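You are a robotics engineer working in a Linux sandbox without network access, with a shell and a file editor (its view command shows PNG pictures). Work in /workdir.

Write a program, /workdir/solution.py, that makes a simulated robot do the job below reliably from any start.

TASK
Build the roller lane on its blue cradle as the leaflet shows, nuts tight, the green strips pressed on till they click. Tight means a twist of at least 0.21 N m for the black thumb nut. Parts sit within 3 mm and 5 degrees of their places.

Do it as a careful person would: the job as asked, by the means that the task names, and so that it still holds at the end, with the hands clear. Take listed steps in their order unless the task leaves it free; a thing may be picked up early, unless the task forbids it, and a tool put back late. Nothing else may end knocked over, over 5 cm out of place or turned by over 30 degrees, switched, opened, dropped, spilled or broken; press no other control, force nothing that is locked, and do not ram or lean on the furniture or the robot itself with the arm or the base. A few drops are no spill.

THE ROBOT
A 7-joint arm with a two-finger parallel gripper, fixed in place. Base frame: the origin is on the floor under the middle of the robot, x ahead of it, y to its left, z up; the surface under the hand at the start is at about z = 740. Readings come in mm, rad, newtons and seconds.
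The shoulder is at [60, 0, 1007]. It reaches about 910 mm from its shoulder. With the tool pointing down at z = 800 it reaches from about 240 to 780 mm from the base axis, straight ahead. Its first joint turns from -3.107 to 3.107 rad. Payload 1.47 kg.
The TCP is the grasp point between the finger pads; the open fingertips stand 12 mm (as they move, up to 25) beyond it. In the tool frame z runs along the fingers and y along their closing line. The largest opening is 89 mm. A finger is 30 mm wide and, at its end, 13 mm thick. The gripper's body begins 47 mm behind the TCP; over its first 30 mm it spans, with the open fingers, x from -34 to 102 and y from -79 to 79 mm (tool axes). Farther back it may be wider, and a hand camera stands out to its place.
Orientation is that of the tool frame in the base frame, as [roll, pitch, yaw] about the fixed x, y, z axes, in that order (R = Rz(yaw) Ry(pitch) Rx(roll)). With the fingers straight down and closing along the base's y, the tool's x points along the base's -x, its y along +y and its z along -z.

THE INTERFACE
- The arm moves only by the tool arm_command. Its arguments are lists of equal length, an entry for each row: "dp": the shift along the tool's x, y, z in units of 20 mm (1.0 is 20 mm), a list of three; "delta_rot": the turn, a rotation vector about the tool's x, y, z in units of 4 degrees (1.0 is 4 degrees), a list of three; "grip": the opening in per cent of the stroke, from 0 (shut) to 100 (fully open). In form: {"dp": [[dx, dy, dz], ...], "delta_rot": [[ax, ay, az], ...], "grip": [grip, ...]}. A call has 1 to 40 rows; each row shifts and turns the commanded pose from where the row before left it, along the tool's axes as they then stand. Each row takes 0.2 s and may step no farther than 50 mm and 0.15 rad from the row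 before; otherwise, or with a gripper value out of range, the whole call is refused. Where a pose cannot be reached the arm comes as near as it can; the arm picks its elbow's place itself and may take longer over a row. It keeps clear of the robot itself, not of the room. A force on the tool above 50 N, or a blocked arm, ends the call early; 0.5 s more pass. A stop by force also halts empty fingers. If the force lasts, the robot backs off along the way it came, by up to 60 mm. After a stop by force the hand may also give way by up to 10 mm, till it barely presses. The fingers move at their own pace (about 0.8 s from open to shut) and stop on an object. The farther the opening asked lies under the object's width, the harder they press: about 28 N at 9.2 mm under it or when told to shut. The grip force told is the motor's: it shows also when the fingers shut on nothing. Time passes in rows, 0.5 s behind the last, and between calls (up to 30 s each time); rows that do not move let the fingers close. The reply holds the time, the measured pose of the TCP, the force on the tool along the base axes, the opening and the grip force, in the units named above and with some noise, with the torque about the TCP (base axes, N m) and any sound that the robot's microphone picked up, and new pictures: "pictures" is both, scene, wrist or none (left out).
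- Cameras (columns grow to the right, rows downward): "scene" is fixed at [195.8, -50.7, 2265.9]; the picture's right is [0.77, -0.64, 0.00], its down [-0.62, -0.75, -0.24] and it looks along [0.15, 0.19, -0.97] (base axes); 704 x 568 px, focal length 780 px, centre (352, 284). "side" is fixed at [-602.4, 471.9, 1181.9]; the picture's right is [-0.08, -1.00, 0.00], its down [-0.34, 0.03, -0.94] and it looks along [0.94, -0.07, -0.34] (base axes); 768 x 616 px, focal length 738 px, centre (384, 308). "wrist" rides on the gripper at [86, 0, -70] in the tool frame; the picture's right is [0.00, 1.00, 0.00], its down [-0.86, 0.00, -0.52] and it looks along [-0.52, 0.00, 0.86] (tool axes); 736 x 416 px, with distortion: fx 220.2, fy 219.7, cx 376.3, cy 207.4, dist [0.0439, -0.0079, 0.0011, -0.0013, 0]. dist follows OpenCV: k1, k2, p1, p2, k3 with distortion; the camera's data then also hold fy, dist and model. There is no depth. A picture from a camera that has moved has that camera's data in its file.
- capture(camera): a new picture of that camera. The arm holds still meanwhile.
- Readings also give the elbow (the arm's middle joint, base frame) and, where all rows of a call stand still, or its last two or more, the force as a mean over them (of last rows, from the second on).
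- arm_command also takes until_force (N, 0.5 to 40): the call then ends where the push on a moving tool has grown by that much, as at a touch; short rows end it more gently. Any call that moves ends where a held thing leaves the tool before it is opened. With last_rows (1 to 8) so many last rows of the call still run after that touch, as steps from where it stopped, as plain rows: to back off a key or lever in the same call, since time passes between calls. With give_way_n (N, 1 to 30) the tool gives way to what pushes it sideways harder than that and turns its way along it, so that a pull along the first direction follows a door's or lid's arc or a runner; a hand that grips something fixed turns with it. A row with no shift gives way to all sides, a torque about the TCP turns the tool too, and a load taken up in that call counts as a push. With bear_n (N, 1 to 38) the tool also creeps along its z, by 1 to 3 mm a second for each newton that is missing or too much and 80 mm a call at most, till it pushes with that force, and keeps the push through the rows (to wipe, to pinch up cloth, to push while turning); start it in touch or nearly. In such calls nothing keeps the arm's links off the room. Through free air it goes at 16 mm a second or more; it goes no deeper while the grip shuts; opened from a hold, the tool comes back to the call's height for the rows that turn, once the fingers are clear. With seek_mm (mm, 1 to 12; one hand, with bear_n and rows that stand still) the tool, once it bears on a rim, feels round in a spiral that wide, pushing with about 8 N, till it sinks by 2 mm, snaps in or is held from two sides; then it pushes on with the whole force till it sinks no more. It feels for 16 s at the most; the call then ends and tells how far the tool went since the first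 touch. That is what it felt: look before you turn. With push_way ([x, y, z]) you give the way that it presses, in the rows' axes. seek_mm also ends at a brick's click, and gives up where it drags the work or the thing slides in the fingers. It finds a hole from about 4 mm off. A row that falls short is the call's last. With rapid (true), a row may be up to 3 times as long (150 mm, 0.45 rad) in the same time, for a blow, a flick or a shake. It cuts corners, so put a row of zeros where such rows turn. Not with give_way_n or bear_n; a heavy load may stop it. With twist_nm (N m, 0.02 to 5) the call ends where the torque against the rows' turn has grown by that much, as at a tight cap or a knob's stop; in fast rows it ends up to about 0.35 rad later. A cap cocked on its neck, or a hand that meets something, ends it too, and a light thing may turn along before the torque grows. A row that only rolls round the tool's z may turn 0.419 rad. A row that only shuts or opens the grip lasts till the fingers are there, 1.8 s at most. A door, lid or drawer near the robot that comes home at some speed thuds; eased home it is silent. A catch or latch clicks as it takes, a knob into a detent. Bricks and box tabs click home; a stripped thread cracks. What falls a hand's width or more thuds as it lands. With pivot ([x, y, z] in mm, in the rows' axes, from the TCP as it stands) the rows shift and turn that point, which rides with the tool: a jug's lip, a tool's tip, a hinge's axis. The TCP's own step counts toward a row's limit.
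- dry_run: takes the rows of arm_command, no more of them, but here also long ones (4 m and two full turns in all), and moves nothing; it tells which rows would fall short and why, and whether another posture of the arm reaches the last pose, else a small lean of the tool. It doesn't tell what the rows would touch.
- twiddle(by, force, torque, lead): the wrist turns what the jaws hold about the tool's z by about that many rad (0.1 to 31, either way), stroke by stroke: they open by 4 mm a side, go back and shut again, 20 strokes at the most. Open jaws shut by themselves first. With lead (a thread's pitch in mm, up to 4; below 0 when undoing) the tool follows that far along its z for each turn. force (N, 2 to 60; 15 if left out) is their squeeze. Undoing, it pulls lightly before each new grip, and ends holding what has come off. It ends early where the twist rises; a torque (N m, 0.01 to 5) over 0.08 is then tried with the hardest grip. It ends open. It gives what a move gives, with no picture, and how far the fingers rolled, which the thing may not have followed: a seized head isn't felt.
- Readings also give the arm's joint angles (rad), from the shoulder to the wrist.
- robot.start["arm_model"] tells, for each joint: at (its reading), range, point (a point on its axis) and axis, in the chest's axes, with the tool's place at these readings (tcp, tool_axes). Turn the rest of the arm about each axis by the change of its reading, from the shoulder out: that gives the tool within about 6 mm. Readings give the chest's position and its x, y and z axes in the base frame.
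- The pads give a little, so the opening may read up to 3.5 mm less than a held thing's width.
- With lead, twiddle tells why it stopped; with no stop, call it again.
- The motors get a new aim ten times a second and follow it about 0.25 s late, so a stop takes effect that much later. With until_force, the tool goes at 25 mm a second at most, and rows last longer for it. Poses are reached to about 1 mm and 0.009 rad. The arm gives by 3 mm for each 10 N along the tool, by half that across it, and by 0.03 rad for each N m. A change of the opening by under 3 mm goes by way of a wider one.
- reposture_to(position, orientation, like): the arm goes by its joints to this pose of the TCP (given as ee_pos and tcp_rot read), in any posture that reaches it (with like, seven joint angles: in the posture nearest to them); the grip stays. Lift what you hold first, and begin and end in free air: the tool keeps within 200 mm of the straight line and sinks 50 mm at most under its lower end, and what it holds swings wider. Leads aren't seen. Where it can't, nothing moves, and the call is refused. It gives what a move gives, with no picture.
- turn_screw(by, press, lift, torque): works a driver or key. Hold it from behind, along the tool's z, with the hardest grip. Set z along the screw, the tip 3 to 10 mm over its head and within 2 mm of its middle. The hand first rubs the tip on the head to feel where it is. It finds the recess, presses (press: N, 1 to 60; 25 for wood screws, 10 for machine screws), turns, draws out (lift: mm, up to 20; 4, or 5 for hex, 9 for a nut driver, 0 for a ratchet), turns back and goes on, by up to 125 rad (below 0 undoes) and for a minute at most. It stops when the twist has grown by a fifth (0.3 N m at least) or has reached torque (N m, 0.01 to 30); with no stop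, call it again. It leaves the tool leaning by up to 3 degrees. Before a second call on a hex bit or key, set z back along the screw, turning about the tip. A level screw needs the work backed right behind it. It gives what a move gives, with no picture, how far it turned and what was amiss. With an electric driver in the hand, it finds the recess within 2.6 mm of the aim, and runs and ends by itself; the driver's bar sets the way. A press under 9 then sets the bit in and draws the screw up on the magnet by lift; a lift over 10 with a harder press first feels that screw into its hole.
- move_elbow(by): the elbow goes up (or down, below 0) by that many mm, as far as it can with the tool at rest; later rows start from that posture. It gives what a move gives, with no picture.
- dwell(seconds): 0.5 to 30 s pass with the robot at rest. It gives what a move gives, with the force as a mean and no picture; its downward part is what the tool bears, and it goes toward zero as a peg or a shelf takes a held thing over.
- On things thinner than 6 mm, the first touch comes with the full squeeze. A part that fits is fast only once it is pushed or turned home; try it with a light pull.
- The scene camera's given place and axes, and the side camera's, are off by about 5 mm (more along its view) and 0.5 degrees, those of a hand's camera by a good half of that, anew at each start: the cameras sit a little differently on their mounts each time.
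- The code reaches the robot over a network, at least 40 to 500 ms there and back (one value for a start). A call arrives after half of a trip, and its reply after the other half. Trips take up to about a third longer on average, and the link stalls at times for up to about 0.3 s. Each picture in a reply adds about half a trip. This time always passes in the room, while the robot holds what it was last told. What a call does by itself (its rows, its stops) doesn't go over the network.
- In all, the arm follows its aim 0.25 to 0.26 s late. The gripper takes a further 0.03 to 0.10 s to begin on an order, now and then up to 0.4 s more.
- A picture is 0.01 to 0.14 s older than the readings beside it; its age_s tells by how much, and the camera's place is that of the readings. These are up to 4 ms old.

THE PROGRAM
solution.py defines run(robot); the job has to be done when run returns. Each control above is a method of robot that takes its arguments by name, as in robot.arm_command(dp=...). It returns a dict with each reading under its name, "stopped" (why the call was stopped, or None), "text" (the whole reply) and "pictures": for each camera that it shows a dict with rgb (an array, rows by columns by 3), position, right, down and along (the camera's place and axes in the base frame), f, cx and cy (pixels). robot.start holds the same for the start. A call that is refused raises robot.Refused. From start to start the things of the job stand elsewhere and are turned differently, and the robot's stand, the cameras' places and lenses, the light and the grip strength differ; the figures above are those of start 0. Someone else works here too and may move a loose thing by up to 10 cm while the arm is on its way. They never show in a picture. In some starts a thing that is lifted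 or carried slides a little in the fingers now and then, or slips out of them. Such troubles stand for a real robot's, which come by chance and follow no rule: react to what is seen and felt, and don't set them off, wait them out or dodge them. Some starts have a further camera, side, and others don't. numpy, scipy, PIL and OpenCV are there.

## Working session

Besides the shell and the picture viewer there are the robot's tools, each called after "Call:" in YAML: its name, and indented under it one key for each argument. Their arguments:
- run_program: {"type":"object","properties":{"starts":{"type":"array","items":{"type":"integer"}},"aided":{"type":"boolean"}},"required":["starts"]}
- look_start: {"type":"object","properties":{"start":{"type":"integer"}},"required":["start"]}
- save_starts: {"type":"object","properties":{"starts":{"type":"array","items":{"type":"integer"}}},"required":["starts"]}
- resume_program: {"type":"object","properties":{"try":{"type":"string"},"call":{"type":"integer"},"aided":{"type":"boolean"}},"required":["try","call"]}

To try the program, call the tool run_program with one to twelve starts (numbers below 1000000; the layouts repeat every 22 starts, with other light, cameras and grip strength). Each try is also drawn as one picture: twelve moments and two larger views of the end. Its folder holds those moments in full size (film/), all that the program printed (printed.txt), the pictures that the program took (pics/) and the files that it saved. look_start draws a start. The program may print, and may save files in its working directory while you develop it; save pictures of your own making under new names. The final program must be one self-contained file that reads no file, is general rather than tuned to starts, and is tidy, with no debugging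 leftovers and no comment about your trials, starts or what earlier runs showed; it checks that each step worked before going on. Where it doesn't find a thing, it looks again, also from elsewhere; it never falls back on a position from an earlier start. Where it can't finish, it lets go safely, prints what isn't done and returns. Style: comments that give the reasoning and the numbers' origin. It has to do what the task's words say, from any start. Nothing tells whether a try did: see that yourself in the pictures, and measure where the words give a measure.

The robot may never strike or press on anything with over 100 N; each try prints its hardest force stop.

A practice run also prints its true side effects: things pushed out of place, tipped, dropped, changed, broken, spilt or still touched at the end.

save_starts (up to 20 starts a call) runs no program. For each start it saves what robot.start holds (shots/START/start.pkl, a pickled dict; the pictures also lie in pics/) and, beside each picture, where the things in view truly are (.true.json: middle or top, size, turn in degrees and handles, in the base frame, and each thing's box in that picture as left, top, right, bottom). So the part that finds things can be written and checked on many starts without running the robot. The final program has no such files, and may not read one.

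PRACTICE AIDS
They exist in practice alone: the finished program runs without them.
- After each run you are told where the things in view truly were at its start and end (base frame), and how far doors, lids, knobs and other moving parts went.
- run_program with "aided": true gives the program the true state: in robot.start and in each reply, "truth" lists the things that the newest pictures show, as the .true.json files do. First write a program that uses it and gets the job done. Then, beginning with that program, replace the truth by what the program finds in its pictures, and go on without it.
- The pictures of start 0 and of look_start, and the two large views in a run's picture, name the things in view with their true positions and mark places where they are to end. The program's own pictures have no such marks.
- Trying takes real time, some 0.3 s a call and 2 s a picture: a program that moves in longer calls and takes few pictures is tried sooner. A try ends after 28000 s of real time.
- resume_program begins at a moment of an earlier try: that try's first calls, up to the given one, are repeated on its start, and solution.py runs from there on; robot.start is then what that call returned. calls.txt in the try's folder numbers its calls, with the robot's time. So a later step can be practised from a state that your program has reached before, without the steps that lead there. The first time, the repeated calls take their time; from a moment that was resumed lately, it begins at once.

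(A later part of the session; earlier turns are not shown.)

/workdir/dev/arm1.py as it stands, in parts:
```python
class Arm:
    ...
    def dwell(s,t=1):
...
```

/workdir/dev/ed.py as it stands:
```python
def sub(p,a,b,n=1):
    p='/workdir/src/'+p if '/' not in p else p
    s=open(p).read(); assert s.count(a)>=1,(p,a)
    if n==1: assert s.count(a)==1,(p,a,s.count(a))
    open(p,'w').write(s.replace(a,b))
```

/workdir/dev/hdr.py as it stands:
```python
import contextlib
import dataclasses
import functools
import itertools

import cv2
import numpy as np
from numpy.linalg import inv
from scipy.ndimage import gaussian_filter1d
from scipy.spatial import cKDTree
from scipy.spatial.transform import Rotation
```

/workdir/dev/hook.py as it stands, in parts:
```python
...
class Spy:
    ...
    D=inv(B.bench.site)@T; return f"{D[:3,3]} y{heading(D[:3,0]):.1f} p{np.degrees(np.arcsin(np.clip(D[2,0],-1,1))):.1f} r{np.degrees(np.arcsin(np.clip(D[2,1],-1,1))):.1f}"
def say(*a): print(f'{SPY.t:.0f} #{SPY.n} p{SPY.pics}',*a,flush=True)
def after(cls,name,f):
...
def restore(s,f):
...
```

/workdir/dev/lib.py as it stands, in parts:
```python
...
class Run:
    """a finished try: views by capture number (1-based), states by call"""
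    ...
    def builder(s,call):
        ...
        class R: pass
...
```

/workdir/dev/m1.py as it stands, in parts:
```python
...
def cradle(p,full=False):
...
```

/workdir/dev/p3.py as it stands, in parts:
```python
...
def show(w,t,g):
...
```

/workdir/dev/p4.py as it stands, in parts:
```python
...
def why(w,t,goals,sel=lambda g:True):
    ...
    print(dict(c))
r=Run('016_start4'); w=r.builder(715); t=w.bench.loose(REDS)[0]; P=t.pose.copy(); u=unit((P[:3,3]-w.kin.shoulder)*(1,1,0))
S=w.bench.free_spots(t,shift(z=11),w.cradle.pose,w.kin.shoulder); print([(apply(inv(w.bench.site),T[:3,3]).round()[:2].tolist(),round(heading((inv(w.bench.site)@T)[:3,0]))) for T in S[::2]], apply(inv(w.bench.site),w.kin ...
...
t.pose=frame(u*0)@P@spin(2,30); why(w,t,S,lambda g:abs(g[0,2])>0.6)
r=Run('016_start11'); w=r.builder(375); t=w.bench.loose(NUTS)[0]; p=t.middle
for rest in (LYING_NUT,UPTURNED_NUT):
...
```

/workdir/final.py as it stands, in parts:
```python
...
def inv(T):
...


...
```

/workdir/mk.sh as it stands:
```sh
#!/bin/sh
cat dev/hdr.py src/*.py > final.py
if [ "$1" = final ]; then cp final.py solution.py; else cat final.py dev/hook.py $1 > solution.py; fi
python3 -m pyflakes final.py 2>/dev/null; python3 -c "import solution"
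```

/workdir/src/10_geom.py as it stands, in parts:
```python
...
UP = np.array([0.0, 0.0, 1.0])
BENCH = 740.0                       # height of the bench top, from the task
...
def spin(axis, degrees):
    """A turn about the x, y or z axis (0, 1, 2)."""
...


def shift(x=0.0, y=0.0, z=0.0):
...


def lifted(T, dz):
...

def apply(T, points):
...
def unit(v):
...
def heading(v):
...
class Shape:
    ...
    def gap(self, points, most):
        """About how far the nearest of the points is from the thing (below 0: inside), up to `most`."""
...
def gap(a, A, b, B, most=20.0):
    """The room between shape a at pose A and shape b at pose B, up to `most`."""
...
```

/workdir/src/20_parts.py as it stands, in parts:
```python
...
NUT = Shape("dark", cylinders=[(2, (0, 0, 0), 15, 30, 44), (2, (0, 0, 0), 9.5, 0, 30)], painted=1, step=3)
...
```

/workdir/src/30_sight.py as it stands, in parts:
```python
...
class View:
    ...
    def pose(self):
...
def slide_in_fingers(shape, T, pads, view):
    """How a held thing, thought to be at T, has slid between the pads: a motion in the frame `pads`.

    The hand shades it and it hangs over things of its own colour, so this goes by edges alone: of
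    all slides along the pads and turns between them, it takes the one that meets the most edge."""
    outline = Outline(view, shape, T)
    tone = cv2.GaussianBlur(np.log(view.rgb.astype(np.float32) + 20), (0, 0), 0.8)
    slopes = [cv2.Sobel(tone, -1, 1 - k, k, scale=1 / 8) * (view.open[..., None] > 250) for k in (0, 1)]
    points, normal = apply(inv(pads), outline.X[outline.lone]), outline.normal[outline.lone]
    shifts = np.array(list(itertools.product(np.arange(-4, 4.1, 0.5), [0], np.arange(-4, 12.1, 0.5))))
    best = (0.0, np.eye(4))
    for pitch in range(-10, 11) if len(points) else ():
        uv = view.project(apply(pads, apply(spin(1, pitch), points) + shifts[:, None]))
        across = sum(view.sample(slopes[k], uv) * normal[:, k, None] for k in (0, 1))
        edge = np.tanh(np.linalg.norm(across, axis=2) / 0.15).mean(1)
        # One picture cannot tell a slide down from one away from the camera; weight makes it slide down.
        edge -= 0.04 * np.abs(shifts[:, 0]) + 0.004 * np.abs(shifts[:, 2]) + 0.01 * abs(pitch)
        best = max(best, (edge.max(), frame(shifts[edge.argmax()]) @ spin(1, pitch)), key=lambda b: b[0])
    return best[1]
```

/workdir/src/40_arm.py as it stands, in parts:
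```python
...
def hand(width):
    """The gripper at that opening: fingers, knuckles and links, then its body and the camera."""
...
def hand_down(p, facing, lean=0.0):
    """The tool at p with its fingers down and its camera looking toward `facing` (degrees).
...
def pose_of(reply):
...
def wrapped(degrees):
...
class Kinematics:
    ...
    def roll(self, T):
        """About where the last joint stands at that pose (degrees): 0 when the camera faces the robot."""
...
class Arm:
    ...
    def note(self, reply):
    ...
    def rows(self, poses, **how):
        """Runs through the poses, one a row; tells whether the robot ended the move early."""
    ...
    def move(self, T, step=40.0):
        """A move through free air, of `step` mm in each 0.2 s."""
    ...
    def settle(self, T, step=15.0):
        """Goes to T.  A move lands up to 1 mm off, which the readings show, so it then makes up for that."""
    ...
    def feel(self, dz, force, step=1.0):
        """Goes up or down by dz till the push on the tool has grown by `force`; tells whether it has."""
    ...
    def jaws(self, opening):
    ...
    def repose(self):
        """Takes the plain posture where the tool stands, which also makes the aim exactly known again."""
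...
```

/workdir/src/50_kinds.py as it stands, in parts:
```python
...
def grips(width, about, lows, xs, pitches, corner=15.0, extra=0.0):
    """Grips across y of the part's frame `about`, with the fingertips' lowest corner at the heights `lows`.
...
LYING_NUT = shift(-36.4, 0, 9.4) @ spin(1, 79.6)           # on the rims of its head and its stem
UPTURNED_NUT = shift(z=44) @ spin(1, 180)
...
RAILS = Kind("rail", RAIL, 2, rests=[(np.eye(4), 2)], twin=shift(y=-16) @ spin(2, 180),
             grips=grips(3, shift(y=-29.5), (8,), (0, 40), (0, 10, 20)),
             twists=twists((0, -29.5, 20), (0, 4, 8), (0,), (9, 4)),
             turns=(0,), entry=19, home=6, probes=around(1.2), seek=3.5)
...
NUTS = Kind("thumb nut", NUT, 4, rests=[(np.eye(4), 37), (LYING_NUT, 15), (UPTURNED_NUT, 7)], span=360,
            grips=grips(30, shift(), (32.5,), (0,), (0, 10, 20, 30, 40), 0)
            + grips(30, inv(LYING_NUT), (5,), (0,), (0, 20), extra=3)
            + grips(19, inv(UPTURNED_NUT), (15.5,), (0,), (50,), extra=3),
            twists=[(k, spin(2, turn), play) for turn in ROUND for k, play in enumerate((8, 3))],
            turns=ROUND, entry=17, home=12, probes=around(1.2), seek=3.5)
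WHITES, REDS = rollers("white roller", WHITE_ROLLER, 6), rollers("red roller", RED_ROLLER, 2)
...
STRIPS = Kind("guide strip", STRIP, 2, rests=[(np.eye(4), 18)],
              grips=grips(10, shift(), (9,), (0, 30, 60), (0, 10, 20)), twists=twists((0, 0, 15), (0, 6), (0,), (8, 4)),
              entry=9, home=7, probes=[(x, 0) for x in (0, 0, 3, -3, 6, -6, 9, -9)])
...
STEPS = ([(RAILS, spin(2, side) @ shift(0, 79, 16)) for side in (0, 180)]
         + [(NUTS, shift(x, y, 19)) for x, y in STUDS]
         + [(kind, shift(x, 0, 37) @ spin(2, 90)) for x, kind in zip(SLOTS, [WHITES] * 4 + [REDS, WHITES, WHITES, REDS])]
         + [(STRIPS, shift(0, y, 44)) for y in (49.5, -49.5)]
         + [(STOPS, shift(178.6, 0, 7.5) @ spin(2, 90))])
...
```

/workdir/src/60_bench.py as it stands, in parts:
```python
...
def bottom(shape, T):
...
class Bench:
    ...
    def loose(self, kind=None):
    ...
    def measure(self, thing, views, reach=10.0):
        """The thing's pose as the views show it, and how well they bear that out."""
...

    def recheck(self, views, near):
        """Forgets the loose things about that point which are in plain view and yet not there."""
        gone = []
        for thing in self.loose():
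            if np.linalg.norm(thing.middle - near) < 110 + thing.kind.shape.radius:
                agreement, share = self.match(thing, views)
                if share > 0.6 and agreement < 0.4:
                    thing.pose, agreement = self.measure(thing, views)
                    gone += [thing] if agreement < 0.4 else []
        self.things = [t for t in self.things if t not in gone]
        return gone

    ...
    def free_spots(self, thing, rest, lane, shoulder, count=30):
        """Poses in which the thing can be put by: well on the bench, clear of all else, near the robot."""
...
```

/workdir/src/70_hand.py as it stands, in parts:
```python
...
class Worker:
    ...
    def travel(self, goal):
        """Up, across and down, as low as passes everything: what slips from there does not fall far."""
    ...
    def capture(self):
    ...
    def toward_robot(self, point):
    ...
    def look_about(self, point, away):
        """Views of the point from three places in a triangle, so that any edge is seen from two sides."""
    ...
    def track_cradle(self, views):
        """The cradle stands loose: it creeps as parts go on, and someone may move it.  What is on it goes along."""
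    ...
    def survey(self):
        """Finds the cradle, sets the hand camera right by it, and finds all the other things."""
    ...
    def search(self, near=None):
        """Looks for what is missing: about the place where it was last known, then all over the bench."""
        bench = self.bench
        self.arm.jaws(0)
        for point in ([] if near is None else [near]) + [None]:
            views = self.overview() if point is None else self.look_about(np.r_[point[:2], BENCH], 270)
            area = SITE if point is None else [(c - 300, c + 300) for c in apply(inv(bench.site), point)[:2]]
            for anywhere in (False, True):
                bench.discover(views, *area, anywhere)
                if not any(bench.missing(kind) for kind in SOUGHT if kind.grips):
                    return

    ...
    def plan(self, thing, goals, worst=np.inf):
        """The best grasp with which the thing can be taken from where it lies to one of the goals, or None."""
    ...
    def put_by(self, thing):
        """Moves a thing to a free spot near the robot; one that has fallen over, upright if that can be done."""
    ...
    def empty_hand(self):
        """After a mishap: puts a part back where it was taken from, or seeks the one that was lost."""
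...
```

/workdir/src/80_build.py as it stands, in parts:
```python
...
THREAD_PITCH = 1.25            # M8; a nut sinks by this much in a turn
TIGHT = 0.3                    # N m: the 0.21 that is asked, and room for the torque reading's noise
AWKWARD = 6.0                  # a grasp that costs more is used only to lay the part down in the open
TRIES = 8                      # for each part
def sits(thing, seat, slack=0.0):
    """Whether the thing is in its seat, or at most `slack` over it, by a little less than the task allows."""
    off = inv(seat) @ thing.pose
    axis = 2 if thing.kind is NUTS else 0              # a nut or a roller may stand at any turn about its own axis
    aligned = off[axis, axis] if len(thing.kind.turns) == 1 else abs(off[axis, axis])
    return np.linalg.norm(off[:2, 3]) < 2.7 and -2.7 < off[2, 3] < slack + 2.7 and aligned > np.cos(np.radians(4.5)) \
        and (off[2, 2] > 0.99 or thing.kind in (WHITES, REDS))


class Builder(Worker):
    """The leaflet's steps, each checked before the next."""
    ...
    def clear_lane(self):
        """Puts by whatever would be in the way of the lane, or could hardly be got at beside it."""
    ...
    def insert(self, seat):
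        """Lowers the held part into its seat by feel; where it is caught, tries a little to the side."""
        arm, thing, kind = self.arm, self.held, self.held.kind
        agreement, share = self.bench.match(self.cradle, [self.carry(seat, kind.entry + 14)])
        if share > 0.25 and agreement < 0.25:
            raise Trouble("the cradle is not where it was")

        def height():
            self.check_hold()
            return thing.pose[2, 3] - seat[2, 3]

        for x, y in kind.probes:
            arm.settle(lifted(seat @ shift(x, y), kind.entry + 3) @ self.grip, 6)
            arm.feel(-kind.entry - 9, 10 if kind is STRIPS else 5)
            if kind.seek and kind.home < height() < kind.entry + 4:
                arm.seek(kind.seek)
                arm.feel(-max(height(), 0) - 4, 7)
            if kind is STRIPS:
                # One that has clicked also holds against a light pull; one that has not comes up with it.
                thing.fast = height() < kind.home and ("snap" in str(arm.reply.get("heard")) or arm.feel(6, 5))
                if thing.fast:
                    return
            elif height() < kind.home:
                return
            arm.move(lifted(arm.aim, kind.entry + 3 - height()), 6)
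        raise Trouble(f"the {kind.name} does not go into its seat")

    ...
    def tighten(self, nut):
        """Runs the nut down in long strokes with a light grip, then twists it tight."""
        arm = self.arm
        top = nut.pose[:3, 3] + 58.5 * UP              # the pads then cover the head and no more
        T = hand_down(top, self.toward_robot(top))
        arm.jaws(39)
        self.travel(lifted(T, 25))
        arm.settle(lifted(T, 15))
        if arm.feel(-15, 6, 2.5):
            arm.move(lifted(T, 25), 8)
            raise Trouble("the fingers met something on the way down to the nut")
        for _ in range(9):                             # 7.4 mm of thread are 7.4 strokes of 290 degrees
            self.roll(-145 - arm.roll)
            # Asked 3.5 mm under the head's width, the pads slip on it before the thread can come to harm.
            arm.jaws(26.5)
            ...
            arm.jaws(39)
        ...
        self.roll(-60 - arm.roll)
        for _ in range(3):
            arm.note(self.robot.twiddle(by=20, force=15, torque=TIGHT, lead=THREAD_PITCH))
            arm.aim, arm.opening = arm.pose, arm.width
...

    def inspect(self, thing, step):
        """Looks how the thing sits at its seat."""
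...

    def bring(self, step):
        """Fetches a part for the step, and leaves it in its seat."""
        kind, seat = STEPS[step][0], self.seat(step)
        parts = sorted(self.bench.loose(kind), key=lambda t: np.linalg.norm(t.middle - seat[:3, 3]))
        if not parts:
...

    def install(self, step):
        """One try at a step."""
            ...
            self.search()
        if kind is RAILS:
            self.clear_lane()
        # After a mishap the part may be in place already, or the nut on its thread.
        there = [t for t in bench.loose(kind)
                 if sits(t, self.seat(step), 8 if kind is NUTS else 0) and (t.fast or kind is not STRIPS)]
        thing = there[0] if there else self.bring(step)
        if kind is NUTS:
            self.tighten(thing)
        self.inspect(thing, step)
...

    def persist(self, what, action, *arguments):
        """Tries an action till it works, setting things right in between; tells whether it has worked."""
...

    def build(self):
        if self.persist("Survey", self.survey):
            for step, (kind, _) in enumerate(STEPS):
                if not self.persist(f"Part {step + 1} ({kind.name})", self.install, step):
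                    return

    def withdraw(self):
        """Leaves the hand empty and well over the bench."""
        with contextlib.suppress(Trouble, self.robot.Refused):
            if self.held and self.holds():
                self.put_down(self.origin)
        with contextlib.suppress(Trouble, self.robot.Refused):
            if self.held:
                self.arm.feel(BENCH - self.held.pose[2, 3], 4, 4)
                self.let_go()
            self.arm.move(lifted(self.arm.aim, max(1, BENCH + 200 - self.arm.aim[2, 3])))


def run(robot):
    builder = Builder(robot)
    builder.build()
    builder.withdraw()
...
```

```bash
cd /workdir && export OMP_NUM_THREADS=1 OPENBLAS_NUM_THREADS=1; python3 - <<'E'
s=open('dev/p4.py').read(); exec(s[:s.index("r=Run('016_start4')")])
r=Run('016_start11'); w=r.builder(375); t=w.bench.loose(NUTS)[0]; p=t.middle
t.pose=shift(p[0],p[1],BENCH)@UPTURNED_NUT; R=LYING_NUT
why(w,t,[T for T in w.bench.free_spots(t,R,w.cradle.pose,w.kin.shoulder) if R[2,2]>0.9 or T[:2,2]@unit(w.kin.shoulder[:2]-T[:2,3])>0.3])
for x in (0,4,8):
 for c,g,wd in grips(19, inv(UPTURNED_NUT), (15.5,), (x,), (50,)):
    print(x,g[:3,2],g[:3,0],[round(bottom(hand(o),R@g),1) for R in (UPTURNED_NUT,LYING_NUT) for o in (25,35)],(LYING_NUT@g)[2,2].round(2),gap(hand(19),g,NUT,np.eye(4)).round(1),apply(g,(0,0,25.2)))
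E
```

```text
{'flat': 576, 'reach': 16, "goal {'room': 6, 'reach': 21}": 16, "goal {'flat': 27}": 16, 'bench': 48}
0 [0.77 0.   0.64] [ 0.64  0.   -0.77] [np.float64(15.5), np.float64(15.8), np.float64(-18.7), np.float64(-18.7)] -0.64 0.0 [ 0.    0.   17.01]
0 [-0.77 -0.    0.64] [-0.64 -0.   -0.77] [np.float64(15.5), np.float64(15.8), np.float64(-219.5), np.float64(-219.5)] 0.87 0.0 [-0.   -0.   17.01]
0 [-0.77  0.    0.64] [0.64 0.   0.77] [np.float64(-3.3), np.float64(-3.3), np.float64(-219.5), np.float64(-219.5)] 0.87 0.0 [-0.    0.   17.01]
0 [0.77 0.   0.64] [-0.64 -0.    0.77] [np.float64(-3.3), np.float64(-3.3), np.float64(0.9), np.float64(1.3)] -0.64 0.0 [ 0.    0.   17.01]
4 [0.77 0.   0.64] [ 0.64  0.   -0.77] [np.float64(15.5), np.float64(15.8), np.float64(-14.8), np.float64(-14.8)] -0.64 0.0 [-4.    0.   17.01]
4 [-0.77 -0.    0.64] [-0.64 -0.   -0.77] [np.float64(15.5), np.float64(15.8), np.float64(-215.6), np.float64(-215.6)] 0.87 0.0 [-4.   -0.   17.01]
4 [-0.77  0.    0.64] [0.64 0.   0.77] [np.float64(-3.3), np.float64(-3.3), np.float64(-215.6), np.float64(-215.6)] 0.87 0.0 [-4.    0.   17.01]
4 [0.77 0.   0.64] [-0.64 -0.    0.77] [np.float64(-3.3), np.float64(-3.3), np.float64(4.9), np.float64(5.2)] -0.64 0.0 [-4.    0.   17.01]
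4 [0.77 0.   0.64] [ 0.64  0.   -0.77] [np.float64(15.5), np.float64(15.8), np.float64(-22.7), np.float64(-22.7)] -0.64 0.0 [ 4.    0.   17.01]
4 [-0.77 -0.    0.64] [-0.64 -0.   -0.77] [np.float64(15.5), np.float64(15.8), np.float64(-223.4), np.float64(-223.4)] 0.87 0.0 [ 4.   -0.   17.01]
4 [-0.77  0.    0.64] [0.64 0.   0.77] [np.float64(-3.3), np.float64(-3.3), np.float64(-223.4), np.float64(-223.4)] 0.87 0.0 [ 4.    0.   17.01]
4 [0.77 0.   0.64] [-0.64 -0.    0.77] [np.float64(-3.3), np.float64(-3.3), np.float64(-3.0), np.float64(-2.7)] -0.64 0.0 [ 4.    0.   17.01]
8 [0.77 0.   0.64] [ 0.64  0.   -0.77] [np.float64(15.5), np.float64(15.8), np.float64(-10.9), np.float64(-10.9)] -0.64 0.0 [-8.    0.   17.01]
8 [-0.77 -0.    0.64] [-0.64 -0.   -0.77] [np.float64(15.5), np.float64(15.8), np.float64(-211.6), np.float64(-211.6)] 0.87 0.0 [-8.   -0.   17.01]
8 [-0.77  0.    0.64] [0.64 0.   0.77] [np.float64(-3.3), np.float64(-3.3), np.float64(-211.6), np.float64(-211.6)] 0.87 0.0 [-8.    0.   17.01]
8 [0.77 0.   0.64] [-0.64 -0.    0.77] [np.float64(-3.3), np.float64(-3.3), np.float64(8.8), np.float64(9.1)] -0.64 0.0 [-8.    0.   17.01]
8 [0.77 0.   0.64] [ 0.64  0.   -0.77] [np.float64(15.5), np.float64(15.8), np.float64(-26.6), np.float64(-26.6)] -0.64 0.0 [ 8.    0.   17.01]
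8 [-0.77 -0.    0.64] [-0.64 -0.   -0.77] [np.float64(15.5), np.float64(15.8), np.float64(-227.4), np.float64(-227.4)] 0.87 0.0 [ 8.   -0.   17.01]
8 [-0.77  0.    0.64] [0.64 0.   0.77] [np.float64(-3.3), np.float64(-3.3), np.float64(-227.4), np.float64(-227.4)] 0.87 0.0 [ 8.    0.   17.01]
8 [0.77 0.   0.64] [-0.64 -0.    0.77] [np.float64(-3.3), np.float64(-3.3), np.float64(-6.9), np.float64(-6.6)] -0.64 0.0 [ 8.    0.   17.01]
```

```bash
cd /workdir && export OMP_NUM_THREADS=1 OPENBLAS_NUM_THREADS=1; python3 - <<'E'
exec(open('dev/ed.py').read())
sub('50_kinds.py',"grips(19, inv(UPTURNED_NUT), (15.5,), (0,), (50,), extra=3)","grips(19, inv(UPTURNED_NUT), (16,), (4,), (45,), extra=3)")
s=open('dev/p3.py').read(); exec(s[:s.index("r=Run('016_start4')")])
r=Run('016_start11'); w=r.builder(375); t=w.bench.loose(NUTS)[0]
for xy in ((291,104),(-200,-50),(250,-60),(0,200),(450,-50)):
    p=apply(w.bench.site,(*xy,0)); t.pose=shift(p[0],p[1],BENCH)@UPTURNED_NUT; R=LYING_NUT
    show(w,t,w.plan(t,[T for T in w.bench.free_spots(t,R,w.cradle.pose,w.kin.shoulder) if R[2,2]>0.9 or T[:2,2]@unit(w.kin.shoulder[:2]-T[:2,3])>0.3]))
E
grep -n "inv\b" dev/hdr.py; sed -n 1,200p src/50_kinds.py | sed -n '60,105p'
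```

```text
   tip [ 0.   -4.   17.39] dir [0.   0.71 0.71] y [ 1. -0. -0.] w 19 35 cost 8.8 lean 45/55
   None
   tip [-3.46  2.   17.39] dir [ 0.61 -0.35  0.71] y [-0.5  -0.87 -0.  ] w 19 35 cost 8.0 lean 45/55
   tip [-3.46 -2.   17.39] dir [0.61 0.35 0.71] y [ 0.5  -0.87 -0.  ] w 19 35 cost 8.5 lean 45/55
   tip [ 0.   -4.   17.39] dir [0.   0.71 0.71] y [ 1. -0. -0.] w 19 35 cost 8.5 lean 45/55
8:from numpy.linalg import inv
                grips=grips(22, shift(), (-7.7, -5.5), (0, 14, 28), (10, 20, 30, 45))
                + grips(22, shift(), (-9,), (10, 24), (55,))
                + grips(22, shift(), (-7.7, -5.5, -3.5, -2), (0, 14, 28, 38, 47), (0,)),
                twists=twists((0, 0, 0), (0, 6, 12, 18), (0, 13, 26, 39, 50), (6, 3.5, 2)),
                entry=18, home=6, probes=[(x, 0) for x in (0, 1, -1, 2, -2, 3.2, -3.2)])


# How parts lie that have fallen over.  Taken with the tool leaning one way, and set down with it
# leaning the other way, they are upright again.
LYING_NUT = shift(-36.4, 0, 9.4) @ spin(1, 79.6)           # on the rims of its head and its stem
UPTURNED_NUT = shift(z=44) @ spin(1, 180)
LYING_STOP = shift(-45, 0, 7) @ spin(1, 90) @ spin(2, 90)
ROUND = range(0, 360, 30)

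RAILS = Kind("rail", RAIL, 2, rests=[(np.eye(4), 2)], twin=shift(y=-16) @ spin(2, 180),
             grips=grips(3, shift(y=-29.5), (8,), (0, 40), (0, 10, 20)),
             twists=twists((0, -29.5, 20), (0, 4, 8), (0,), (9, 4)),
             turns=(0,), entry=19, home=6, probes=around(1.2), seek=3.5)
# A nut slides down its stud to 7.4 mm over the rail, where the thread takes it.
NUTS = Kind("thumb nut", NUT, 4, rests=[(np.eye(4), 37), (LYING_NUT, 15), (UPTURNED_NUT, 7)], span=360,
            grips=grips(30, shift(), (32.5,), (0,), (0, 10, 20, 30, 40), 0)
            + grips(30, inv(LYING_NUT), (5,), (0,), (0, 20), extra=3)
            + grips(19, inv(UPTURNED_NUT), (16,), (4,), (45,), extra=3),
            twists=[(k, spin(2, turn), play) for turn in ROUND for k, play in enumerate((8, 3))],
            turns=ROUND, entry=17, home=12, probes=around(1.2), seek=3.5)
WHITES, REDS = rollers("white roller", WHITE_ROLLER, 6), rollers("red roller", RED_ROLLER, 2)
# A strip clicks only within about 3 mm of its place along the rail.
STRIPS = Kind("guide strip", STRIP, 2, rests=[(np.eye(4), 18)],
              grips=grips(10, shift(), (9,), (0, 30, 60), (0, 10, 20)), twists=twists((0, 0, 15), (0, 6), (0,), (8, 4)),
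              entry=9, home=7, probes=[(x, 0) for x in (0, 0, 3, -3, 6, -6, 9, -9)])
STOPS = Kind("end stop", STOP, 1, rests=[(shift(z=9), 60), (LYING_STOP, 10)], span=360, least=0.15,
             grips=grips(14, shift(), (48,), (0, 20), (0, 15, 30), 0)
             + grips(84, inv(LYING_STOP), (1.5,), (0,), (0, 40, 50), extra=3),
             twists=twists((0, 0, 56), (0,), (0,), (8, 4)), entry=21, home=8, probes=around(1.2), seek=3.5)
CRADLES, HOLDERS = Kind("cradle", CRADLE), Kind("holder", HOLDER)
TRAYS = Kind("tray", TRAY, rests=[(np.eye(4), 9)], least=0.08)
LEAFLETS = Kind("leaflet", LEAFLET, rests=[(LEAFLET_LEAN, 0)], span=360, least=0.18,
                twin=inv(LEAFLET_LEAN) @ shift(y=26) @ spin(2, 180) @ LEAFLET_LEAN)
# Big pale things come first, so that their corners are not taken for rollers.
SOUGHT = [RAILS, LEAFLETS, STRIPS, STOPS, REDS, WHITES, NUTS, TRAYS]

# The leaflet's steps 2 to 7, with each part's seat in the cradle's frame.  The nuts go crosswise.
STEPS = ([(RAILS, spin(2, side) @ shift(0, 79, 16)) for side in (0, 180)]
         + [(NUTS, shift(x, y, 19)) for x, y in STUDS]
         + [(kind, shift(x, 0, 37) @ spin(2, 90)) for x, kind in zip(SLOTS, [WHITES] * 4 + [REDS, WHITES, WHITES, REDS])]
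         + [(STRIPS, shift(0, y, 44)) for y in (49.5, -49.5)]
```

```bash
cd /workdir && export OMP_NUM_THREADS=1 OPENBLAS_NUM_THREADS=1; python3 - <<'E'
exec(open('dev/ed.py').read())
p='80_build.py'
sub(p,'''    """Whether the thing is in its seat, or at most `slack` over it, by a little less than the task allows."""''',
'''    """Whether the thing is in its seat, or at most `slack` over it.

    Studs, slots and the pocket leave a part 1 mm of play, and one that has missed them lies at least
    5 mm off.  The limits lie between the two, as pictures tell a place to about 1.5 mm."""''')
sub(p,"return np.linalg.norm(off[:2, 3]) < 2.7 and -2.7 < off[2, 3] < slack + 2.7 and aligned > np.cos(np.radians(4.5)) \\",
      "return np.linalg.norm(off[:2, 3]) < 4 and -4 < off[2, 3] < slack + 3 and aligned > np.cos(np.radians(4)) \\")
sub(p,"if share > 0.25 and agreement < 0.25:","if share > 0.12 and agreement < 0.2:")
sub(p,"arm.feel(-kind.entry - 9, 10 if kind is STRIPS else 5)","arm.feel(-kind.entry - 13, 10 if kind is STRIPS else 5)")
sub(p,'''    def bring(self, step):
        """Fetches a part for the step, and leaves it in its seat."""
        kind, seat = STEPS[step][0], self.seat(step)
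''','''    def check_rollers(self):
        """The strips will lock the rollers in, so first all must still be in their slots."""
        views = [view for x in (-80, 80) for view in self.look_about(apply(self.cradle.pose, (x, 0, 37)), 190)]
        self.track_cradle(views)
        for step, thing in enumerate(self.parts):
            if STEPS[step][0] in (WHITES, REDS):
                thing.pose, agreement = self.bench.measure(thing, views, 4)
                if agreement < 0.3 or not sits(thing, self.seat(step)):
                    thing.fitted, self.parts[step] = False, None
                    self.inspect(thing, step)
                    thing.fitted, self.parts[step] = True, thing

    def bring(self, step):
        """Fetches a part for the step, and leaves it in its seat."""
        kind, seat = STEPS[step][0], self.seat(step)
''')
sub(p,'''        if kind is RAILS:
            self.clear_lane()
''','''        if kind is RAILS:
            self.clear_lane()
        for other in bench.loose():
            if other.kind is not kind and gap(other.kind.shape, other.pose, kind.shape, self.seat(step)) < 5:
                self.put_by(other)
        if kind is STRIPS and STEPS[step - 1][0] is not STRIPS:
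            self.check_rollers()
''')
s=open('src/80_build.py').read()
a=s.index("    def persist("); b=s.index("    def withdraw(")
s=s[:a]+'''    def build(self):
        """Goes on with the first step that is not done, and sets things right after each try that fails."""
        failures, amiss = collections.Counter(), False
        while None in self.parts and max(failures.values(), default=0) < TRIES:
            step = self.parts.index(None)
            try:
                self.empty_hand()
                if not self.cradle:
                    self.survey()
                elif amiss:
                    self.track_cradle(self.look_about(self.cradle.middle, 230))
                    if failures[step] in (3, 5):       # something may lie in the way that is thought to be elsewhere
                        self.search()
                self.install(step)
                amiss = False
            except (Trouble, self.robot.Refused) as trouble:
                print(f"Part {step + 1} ({STEPS[step][0].name}): {trouble}.")
                failures[step] += 1
                amiss = True

'''+s[b:]
open('src/80_build.py','w').write(s)
sub('/workdir/dev/hdr.py',"import contextlib\n","import collections\nimport contextlib\n")
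p='60_bench.py'
sub(p,'''    def recheck(self, views, near):
        """Forgets the loose things about that point which are in plain view and yet not there."""''','''    def recheck(self, views, near=None):
        """Forgets the loose things (about that point) which are in plain view and yet not there."""''')
sub(p,"if np.linalg.norm(thing.middle - near) < 110 + thing.kind.shape.radius:","if near is None or np.linalg.norm(thing.middle - near) < 110 + thing.kind.shape.radius:")
p='70_hand.py'
sub(p,'''            for anywhere in (False, True):
                bench.discover''','''            bench.recheck(views, point)
            for anywhere in (False, True):
                bench.discover''')
sub('30_sight.py',"np.arange(-4, 12.1, 0.5)","np.arange(-2, 12.1, 0.5)")
p='/workdir/dev/hook.py'
sub(p,"def say(*a): print(f'{SPY.t:.0f} #{SPY.n} p{SPY.pics}',*a,flush=True)","""def say(*a): _log(f'{SPY.t:.0f} #{SPY.n} p{SPY.pics}',*a)""")
sub(p,"SKIP=(","""import builtins
LOG=[]
def _log(*a,**k):
    if not LOG: LOG.append(open('log.txt','w'))
    builtins.print(*a,file=LOG[0],flush=True)
def print(*a,file=None,**k):
    if file is not None: return builtins.print(*a,file=file,**k)
    _log(*a)
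    if str(a[0]).startswith(('Part','Not done','The lane')): builtins.print(f'{SPY.t:.0f}',str(a[0])[:100],flush=True)
SKIP=(""")
E
./mk.sh; cat > dev/x4.py <<'E'

def run(robot):
    global SPY,B
    SPY=Spy(robot)
    b=B=Builder(SPY); restore(b,'/workdir/runs/016_start0/state_190.pkl'); arm=b.arm; nut=b.parts[2]
    arm.repose()
    top=nut.pose[:3,3]+58.5*UP; T=hand_down(top,b.toward_robot(top)); arm.jaws(39); b.travel(lifted(T,25)); arm.settle(lifted(T,15)); arm.feel(-15,6,2.5); arm.jaws(0)
    def tr():
        r=SPY.capture(camera='wrist'); n=[t for t in r['truth'] if 'nut' in t['name']]; c=[t for t in r['truth'] if 'cradle' in t['name']]
        n=min(n,key=lambda t:np.linalg.norm(t['centre']-top)) if n else None
        return {k:v for k,v in n.items() if k not in('box','name','size')} if n else None, c and c[0]['yaw']
    builtins.print(tr())
    for sgn,lim in ((1,0.27),(-1,0.5)):
        for k in range(14):
            arm.rows([arm.aim@spin(2,sgn*0.6)]); r=SPY.dwell(seconds=0.6); m=np.mean([SPY.dwell(seconds=0.5)['torque'][2] for _ in range(3)])
            builtins.print(sgn,k,round(heading(pose_of(r)[:3,1]),2),round(m,3))
            if abs(m)>lim: break
        builtins.print(tr())
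    arm.jaws(39)
E
./mk.sh dev/x4.py
```

```text
(no output)
```

Call:
resume_program:
  try: "016_start0"
  call: 190
  aided: true

```text
start 0: the program ran to its end; ended at 518 s after 153 calls; force stops 0; side effects: none; picture: runs/017_start0/film.png
truly, at the start (base frame, mm): blue lane cradle middle [387.0, 235.0, 757.0], turned -45.0 degrees; slotted rail middle [467.0, 368.0, 757.0], turned -45.0 degrees; slotted rail middle [524.0, 417.0, 757.0], turned 131.0 degrees; white roller middle [57.0, 564.0, 751.0], turned 73.0 degrees; white roller middle [70.0, 427.0, 751.0], turned 136.0 degrees; white roller middle [298.0, 518.0, 762.0], turned 45.0 degrees; white roller middle [233.0, 583.0, 762.0], turned 45.0 degrees; red brake roller middle [154.0, 692.0, 751.0], turned 0.0 degrees; white roller middle [249.0, 371.0, 751.0], turned -91.0 degrees; white roller middle [200.0, 616.0, 762.0], turned 45.0 degrees; red brake roller middle [360.0, 637.0, 751.0], turned 65.0 degrees; yellow end stop middle [584.0, 134.0, 782.0], turned -46.0 degrees; green guide strip middle [755.0, -68.0, 751.0], turned -125.0 degrees; green guide strip middle [762.0, 77.0, 751.0], turned 49.0 degrees; black thumb nut middle [627.0, 205.0, 762.0], turned 126.0 degrees; black thumb nut middle [497.0, 32.0, 762.0], turned 39.0 degrees
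truly, at the end (base frame, mm): blue lane cradle middle [386.0, 235.0, 757.0], turned -45.0 degrees; slotted rail middle [411.0, 311.0, 773.0], turned -45.0 degrees; slotted rail middle [310.0, 211.0, 773.0], turned 135.0 degrees; white roller middle [57.0, 564.0, 751.0], turned 73.0 degrees; white roller middle [70.0, 427.0, 751.0], turned 136.0 degrees; white roller middle [298.0, 518.0, 762.0], turned 45.0 degrees; white roller middle [233.0, 583.0, 762.0], turned 45.0 degrees; red brake roller middle [154.0, 692.0, 751.0], turned 0.0 degrees; white roller middle [565.0, 9.0, 751.0], turned -135.0 degrees; white roller middle [200.0, 616.0, 762.0], turned 45.0 degrees; red brake roller middle [360.0, 637.0, 751.0], turned 65.0 degrees; yellow end stop middle [584.0, 134.0, 782.0], turned -46.0 degrees; green guide strip middle [755.0, -68.0, 751.0], turned -125.0 degrees; green guide strip middle [762.0, 77.0, 751.0], turned 49.0 degrees; black thumb nut middle [627.0, 205.0, 762.0], turned 126.0 degrees; black thumb nut middle [234.0, 276.0, 781.0], turned 24.0 degrees
({'centre': [234.0, 276.0, 781.0], 'yaw': 20.0, 'tilt': 0, 'foot_top_z': [759.0, 803.0]}, -45.0)
1 0 -32.59 0.027
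1 1 -33.22 0.05
1 2 -33.68 0.07
1 3 -34.19 0.073
1 4 -34.82 0.09
1 5 -35.51 0.12
1 6 -35.91 0.053
1 7 -36.6 0.15
1 8 -37.23 0.087
1 9 -37.69 0.113
1 10 -38.21 0.143
1 11 -38.78 0.01
1 12 -39.81 0.25
1 13 -40.21 0.14
({'centre': [234.0, 276.0, 781.0], 'yaw': 19.0, 'tilt': 0, 'foot_top_z': [759.0, 803.0]}, -45.0)
-1 0 -40.1 -0.08
-1 1 -39.69 -0.037
-1 2 -38.89 -0.117
-1 3 -38.38 -0.103
-1 4 -37.97 -0.067
-1 5 -37.12 -0.02
-1 6 -36.49 0.007
-1 7 -36.09 -0.037
-1 8 -35.4 -0.06
-1 9 -34.88 -0.053
-1 10 -34.02 -0.05
-1 11 -33.62 0.027
-1 12 -33.16 -0.013
-1 13 -32.3 -0.067
({'centre': [234.0, 276.0, 781.0], 'yaw': 24.0, 'tilt': 0, 'foot_top_z': [759.0, 803.0]}, -45.0)
```

```bash
cd /workdir && cat > dev/x4.py <<'E'

def run(robot):
    global SPY,B
    SPY=Spy(robot)
    b=B=Builder(SPY); restore(b,'/workdir/runs/016_start0/state_190.pkl'); arm=b.arm; nut=b.parts[2]
    arm.repose()
    top=nut.pose[:3,3]+58.5*UP; T=hand_down(top,b.toward_robot(top)); arm.jaws(39); b.travel(lifted(T,25)); arm.settle(lifted(T,15)); arm.feel(-15,6,2.5)
    def tr():
        r=SPY.capture(camera='wrist'); n=[t for t in r['truth'] if 'nut' in t['name']]; c=[t for t in r['truth'] if 'cradle' in t['name']]
        n=min(n,key=lambda t:np.linalg.norm(t['centre']-top)) if n else None
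        return n and n['yaw'], c and c[0]['yaw']
    builtins.print(tr())
    for lim in (0.12,0.17,0.21,0.25,0.3,0.35,0.4,0.5,0.6,0.8):
        b.roll(-40-arm.roll); arm.jaws(0); h=heading(arm.pose[:3,1])
        st=arm.rows([arm.aim@spin(2,1.5*k) for k in range(1,31)],twist_nm=lim); r=arm.reply; d=wrapped(heading(arm.pose[:3,1])-h)
        arm.jaws(39); builtins.print(lim,st,'tool',round(d,1),'M',r['torque'][2],r.get('heard'),tr(),r['stopped'] and r['stopped'][:90])
E
./mk.sh dev/x4.py; grep twid runs/016_start0/moves.txt | cut -c1-400; grep -c . runs/016_start0/moves.txt
```

```text
348.1 #183 twid n=0 {'by': 20, 'force': 15, 'torque': 0.3, 'lead': 1.25} p=[233.6, 276.9, 815.4] F=[-0.6, 0.0, -0.3] M=[-0.03, -0.01, -0.01] w=44.6 q3=0.36 q7=-0.80 ['fingers rolled: 0.192', 'strokes: 2', 'stopped: the twist at the wrist rose to the torque asked for']
486.4 #252 twid n=0 {'by': 20, 'force': 15, 'torque': 0.3, 'lead': 1.25} p=[486.9, 247.4, 815.2] F=[0.3, 0.4, 0.2] M=[-0.02, 0.0, 0.01] w=45.0 q3=0.31 q7=-0.71 ['fingers rolled: 0.297', 'strokes: 2', 'stopped: the twist at the wrist rose to the torque asked for']
646.4 #329 twid n=0 {'by': 20, 'force': 15, 'torque': 0.3, 'lead': 1.25} p=[371.0, 135.9, 814.8] F=[-0.4, -0.2, 0.0] M=[-0.01, 0.04, 0.04] w=44.7 q3=0.13 q7=-0.71 ['fingers rolled: 0.192', 'strokes: 2', 'stopped: the twist at the wrist rose to the torque asked for']
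803.4 #421 twid n=0 {'by': 20, 'force': 15, 'torque': 0.3, 'lead': 1.25} p=[344.5, 389.6, 815.6] F=[0.4, 0.0, 0.3] M=[0.0, -0.02, -0.02] w=44.9 q3=0.36 q7=-0.63 ['fingers rolled: 0.384', 'strokes: 2', 'stopped: the twist at the wrist rose to the torque asked for']
824
```

Call:
resume_program:
  try: "016_start0"
  call: 190
  aided: true

```text
start 0: the program ran to its end; ended at 437 s after 59 calls; force stops 0; side effects: none; picture: runs/018_start0/film.png
truly, at the start (base frame, mm): blue lane cradle middle [387.0, 235.0, 757.0], turned -45.0 degrees; slotted rail middle [467.0, 368.0, 757.0], turned -45.0 degrees; slotted rail middle [524.0, 417.0, 757.0], turned 131.0 degrees; white roller middle [57.0, 564.0, 751.0], turned 73.0 degrees; white roller middle [70.0, 427.0, 751.0], turned 136.0 degrees; white roller middle [298.0, 518.0, 762.0], turned 45.0 degrees; white roller middle [233.0, 583.0, 762.0], turned 45.0 degrees; red brake roller middle [154.0, 692.0, 751.0], turned 0.0 degrees; white roller middle [249.0, 371.0, 751.0], turned -91.0 degrees; white roller middle [200.0, 616.0, 762.0], turned 45.0 degrees; red brake roller middle [360.0, 637.0, 751.0], turned 65.0 degrees; yellow end stop middle [584.0, 134.0, 782.0], turned -46.0 degrees; green guide strip middle [755.0, -68.0, 751.0], turned -125.0 degrees; green guide strip middle [762.0, 77.0, 751.0], turned 49.0 degrees; black thumb nut middle [627.0, 205.0, 762.0], turned 126.0 degrees; black thumb nut middle [497.0, 32.0, 762.0], turned 39.0 degrees
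truly, at the end (base frame, mm): blue lane cradle middle [387.0, 235.0, 757.0], turned -45.0 degrees; slotted rail middle [411.0, 311.0, 773.0], turned -45.0 degrees; slotted rail middle [310.0, 211.0, 773.0], turned 135.0 degrees; white roller middle [57.0, 564.0, 751.0], turned 73.0 degrees; white roller middle [70.0, 427.0, 751.0], turned 136.0 degrees; white roller middle [298.0, 518.0, 762.0], turned 45.0 degrees; white roller middle [233.0, 583.0, 762.0], turned 45.0 degrees; red brake roller middle [154.0, 692.0, 751.0], turned 0.0 degrees; white roller middle [565.0, 9.0, 751.0], turned -135.0 degrees; white roller middle [200.0, 616.0, 762.0], turned 45.0 degrees; red brake roller middle [360.0, 637.0, 751.0], turned 65.0 degrees; yellow end stop middle [584.0, 134.0, 782.0], turned -46.0 degrees; green guide strip middle [755.0, -68.0, 751.0], turned -125.0 degrees; green guide strip middle [762.0, 77.0, 751.0], turned 49.0 degrees; black thumb nut middle [627.0, 205.0, 762.0], turned 126.0 degrees; black thumb nut middle [234.0, 276.0, 781.0], turned 15.0 degrees
(20.0, -45.0)
0.12 True tool -0.3 M -0.12 None (20.0, -45.0) stopped in row 2: the torque grew by the amount asked; the commanded pose is now the measu
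0.17 True tool -0.6 M -0.22 None (20.0, -45.0) stopped in row 2: the torque grew by the amount asked; the commanded pose is now the measu
0.21 True tool -0.5 M -0.16 None (20.0, -45.0) stopped in row 3: the torque grew by the amount asked; the commanded pose is now the measu
0.25 True tool -0.7 M -0.09 None (20.0, -45.0) stopped in row 3: the torque grew by the amount asked; the commanded pose is now the measu
0.3 True tool -0.6 M -0.06 None (20.0, -45.0) stopped in row 2: the torque grew by the amount asked; the commanded pose is now the measu
0.35 True tool -0.9 M -0.1 None (20.0, -45.0) stopped in row 3: the torque grew by the amount asked; the commanded pose is now the measu
0.4 True tool -22.4 M 0.05 None (19.0, -45.0) stopped in row 16: the torque grew by the amount asked; the commanded pose is now the meas
0.5 False tool -45.0 M 0.27 None (17.0, -45.0) None
0.6 False tool -44.7 M 0.22 None (16.0, -45.0) None
0.8 False tool -44.3 M 0.2 None (15.0, -45.0) None
```

```bash
cd /workdir && python3 - <<'E'
exec(open('dev/ed.py').read())
p='80_build.py'
sub(p,"top = nut.pose[:3, 3] + 58.5 * UP              # the pads then cover the head and no more",
"""# The pads then cover 8 mm of the head, and stay over the rail's teeth till the nut is down.
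        top = nut.pose[:3, 3] + 61 * UP""")
sub(p,'''        for _ in range(3):
            arm.note(self.robot.twiddle(by=20, force=15, torque=TIGHT, lead=THREAD_PITCH))''','''        for torque in TIGHT:
            arm.note(self.robot.twiddle(by=20, force=15, torque=torque, lead=THREAD_PITCH))''')
sub(p,"TIGHT = 0.3                    # N m: the 0.21 that is asked, and room for the torque reading's noise",
"TIGHT = (0.31, 0.31, 0.27)     # N m: the 0.21 asked and room for the reading's noise; less if the pads slip first")
E
cat > dev/x5.py <<'E'

def _t(s,r,dt,nut):
    arm=s.arm; p=arm.pose[:3,3]-28*UP; T=hand_down(p,s.toward_robot(p)); arm.jaws(39); arm.move(lifted(T,25)); arm.feel(-25,6,4)
    def tr():
        n=[t for t in SPY.capture(camera='wrist').get('truth',[]) if 'nut' in t['name'] and np.linalg.norm(t['centre']-p)<50]
        return n[0]['yaw'] if n else None
    a=tr(); arm.jaws(0); st=arm.rows([arm.aim@spin(2,1.5*k) for k in range(1,21)],twist_nm=0.26); m=arm.reply['stopped']; arm.jaws(39)
    say('  NUTTEST',a,tr(),m and m[:20],round(p[2]-740,1)); arm.move(lifted(arm.aim,30),8)
after(Builder,'tighten',_t)
E
./mk.sh dev/x5.py
```

```text
(no output)
```

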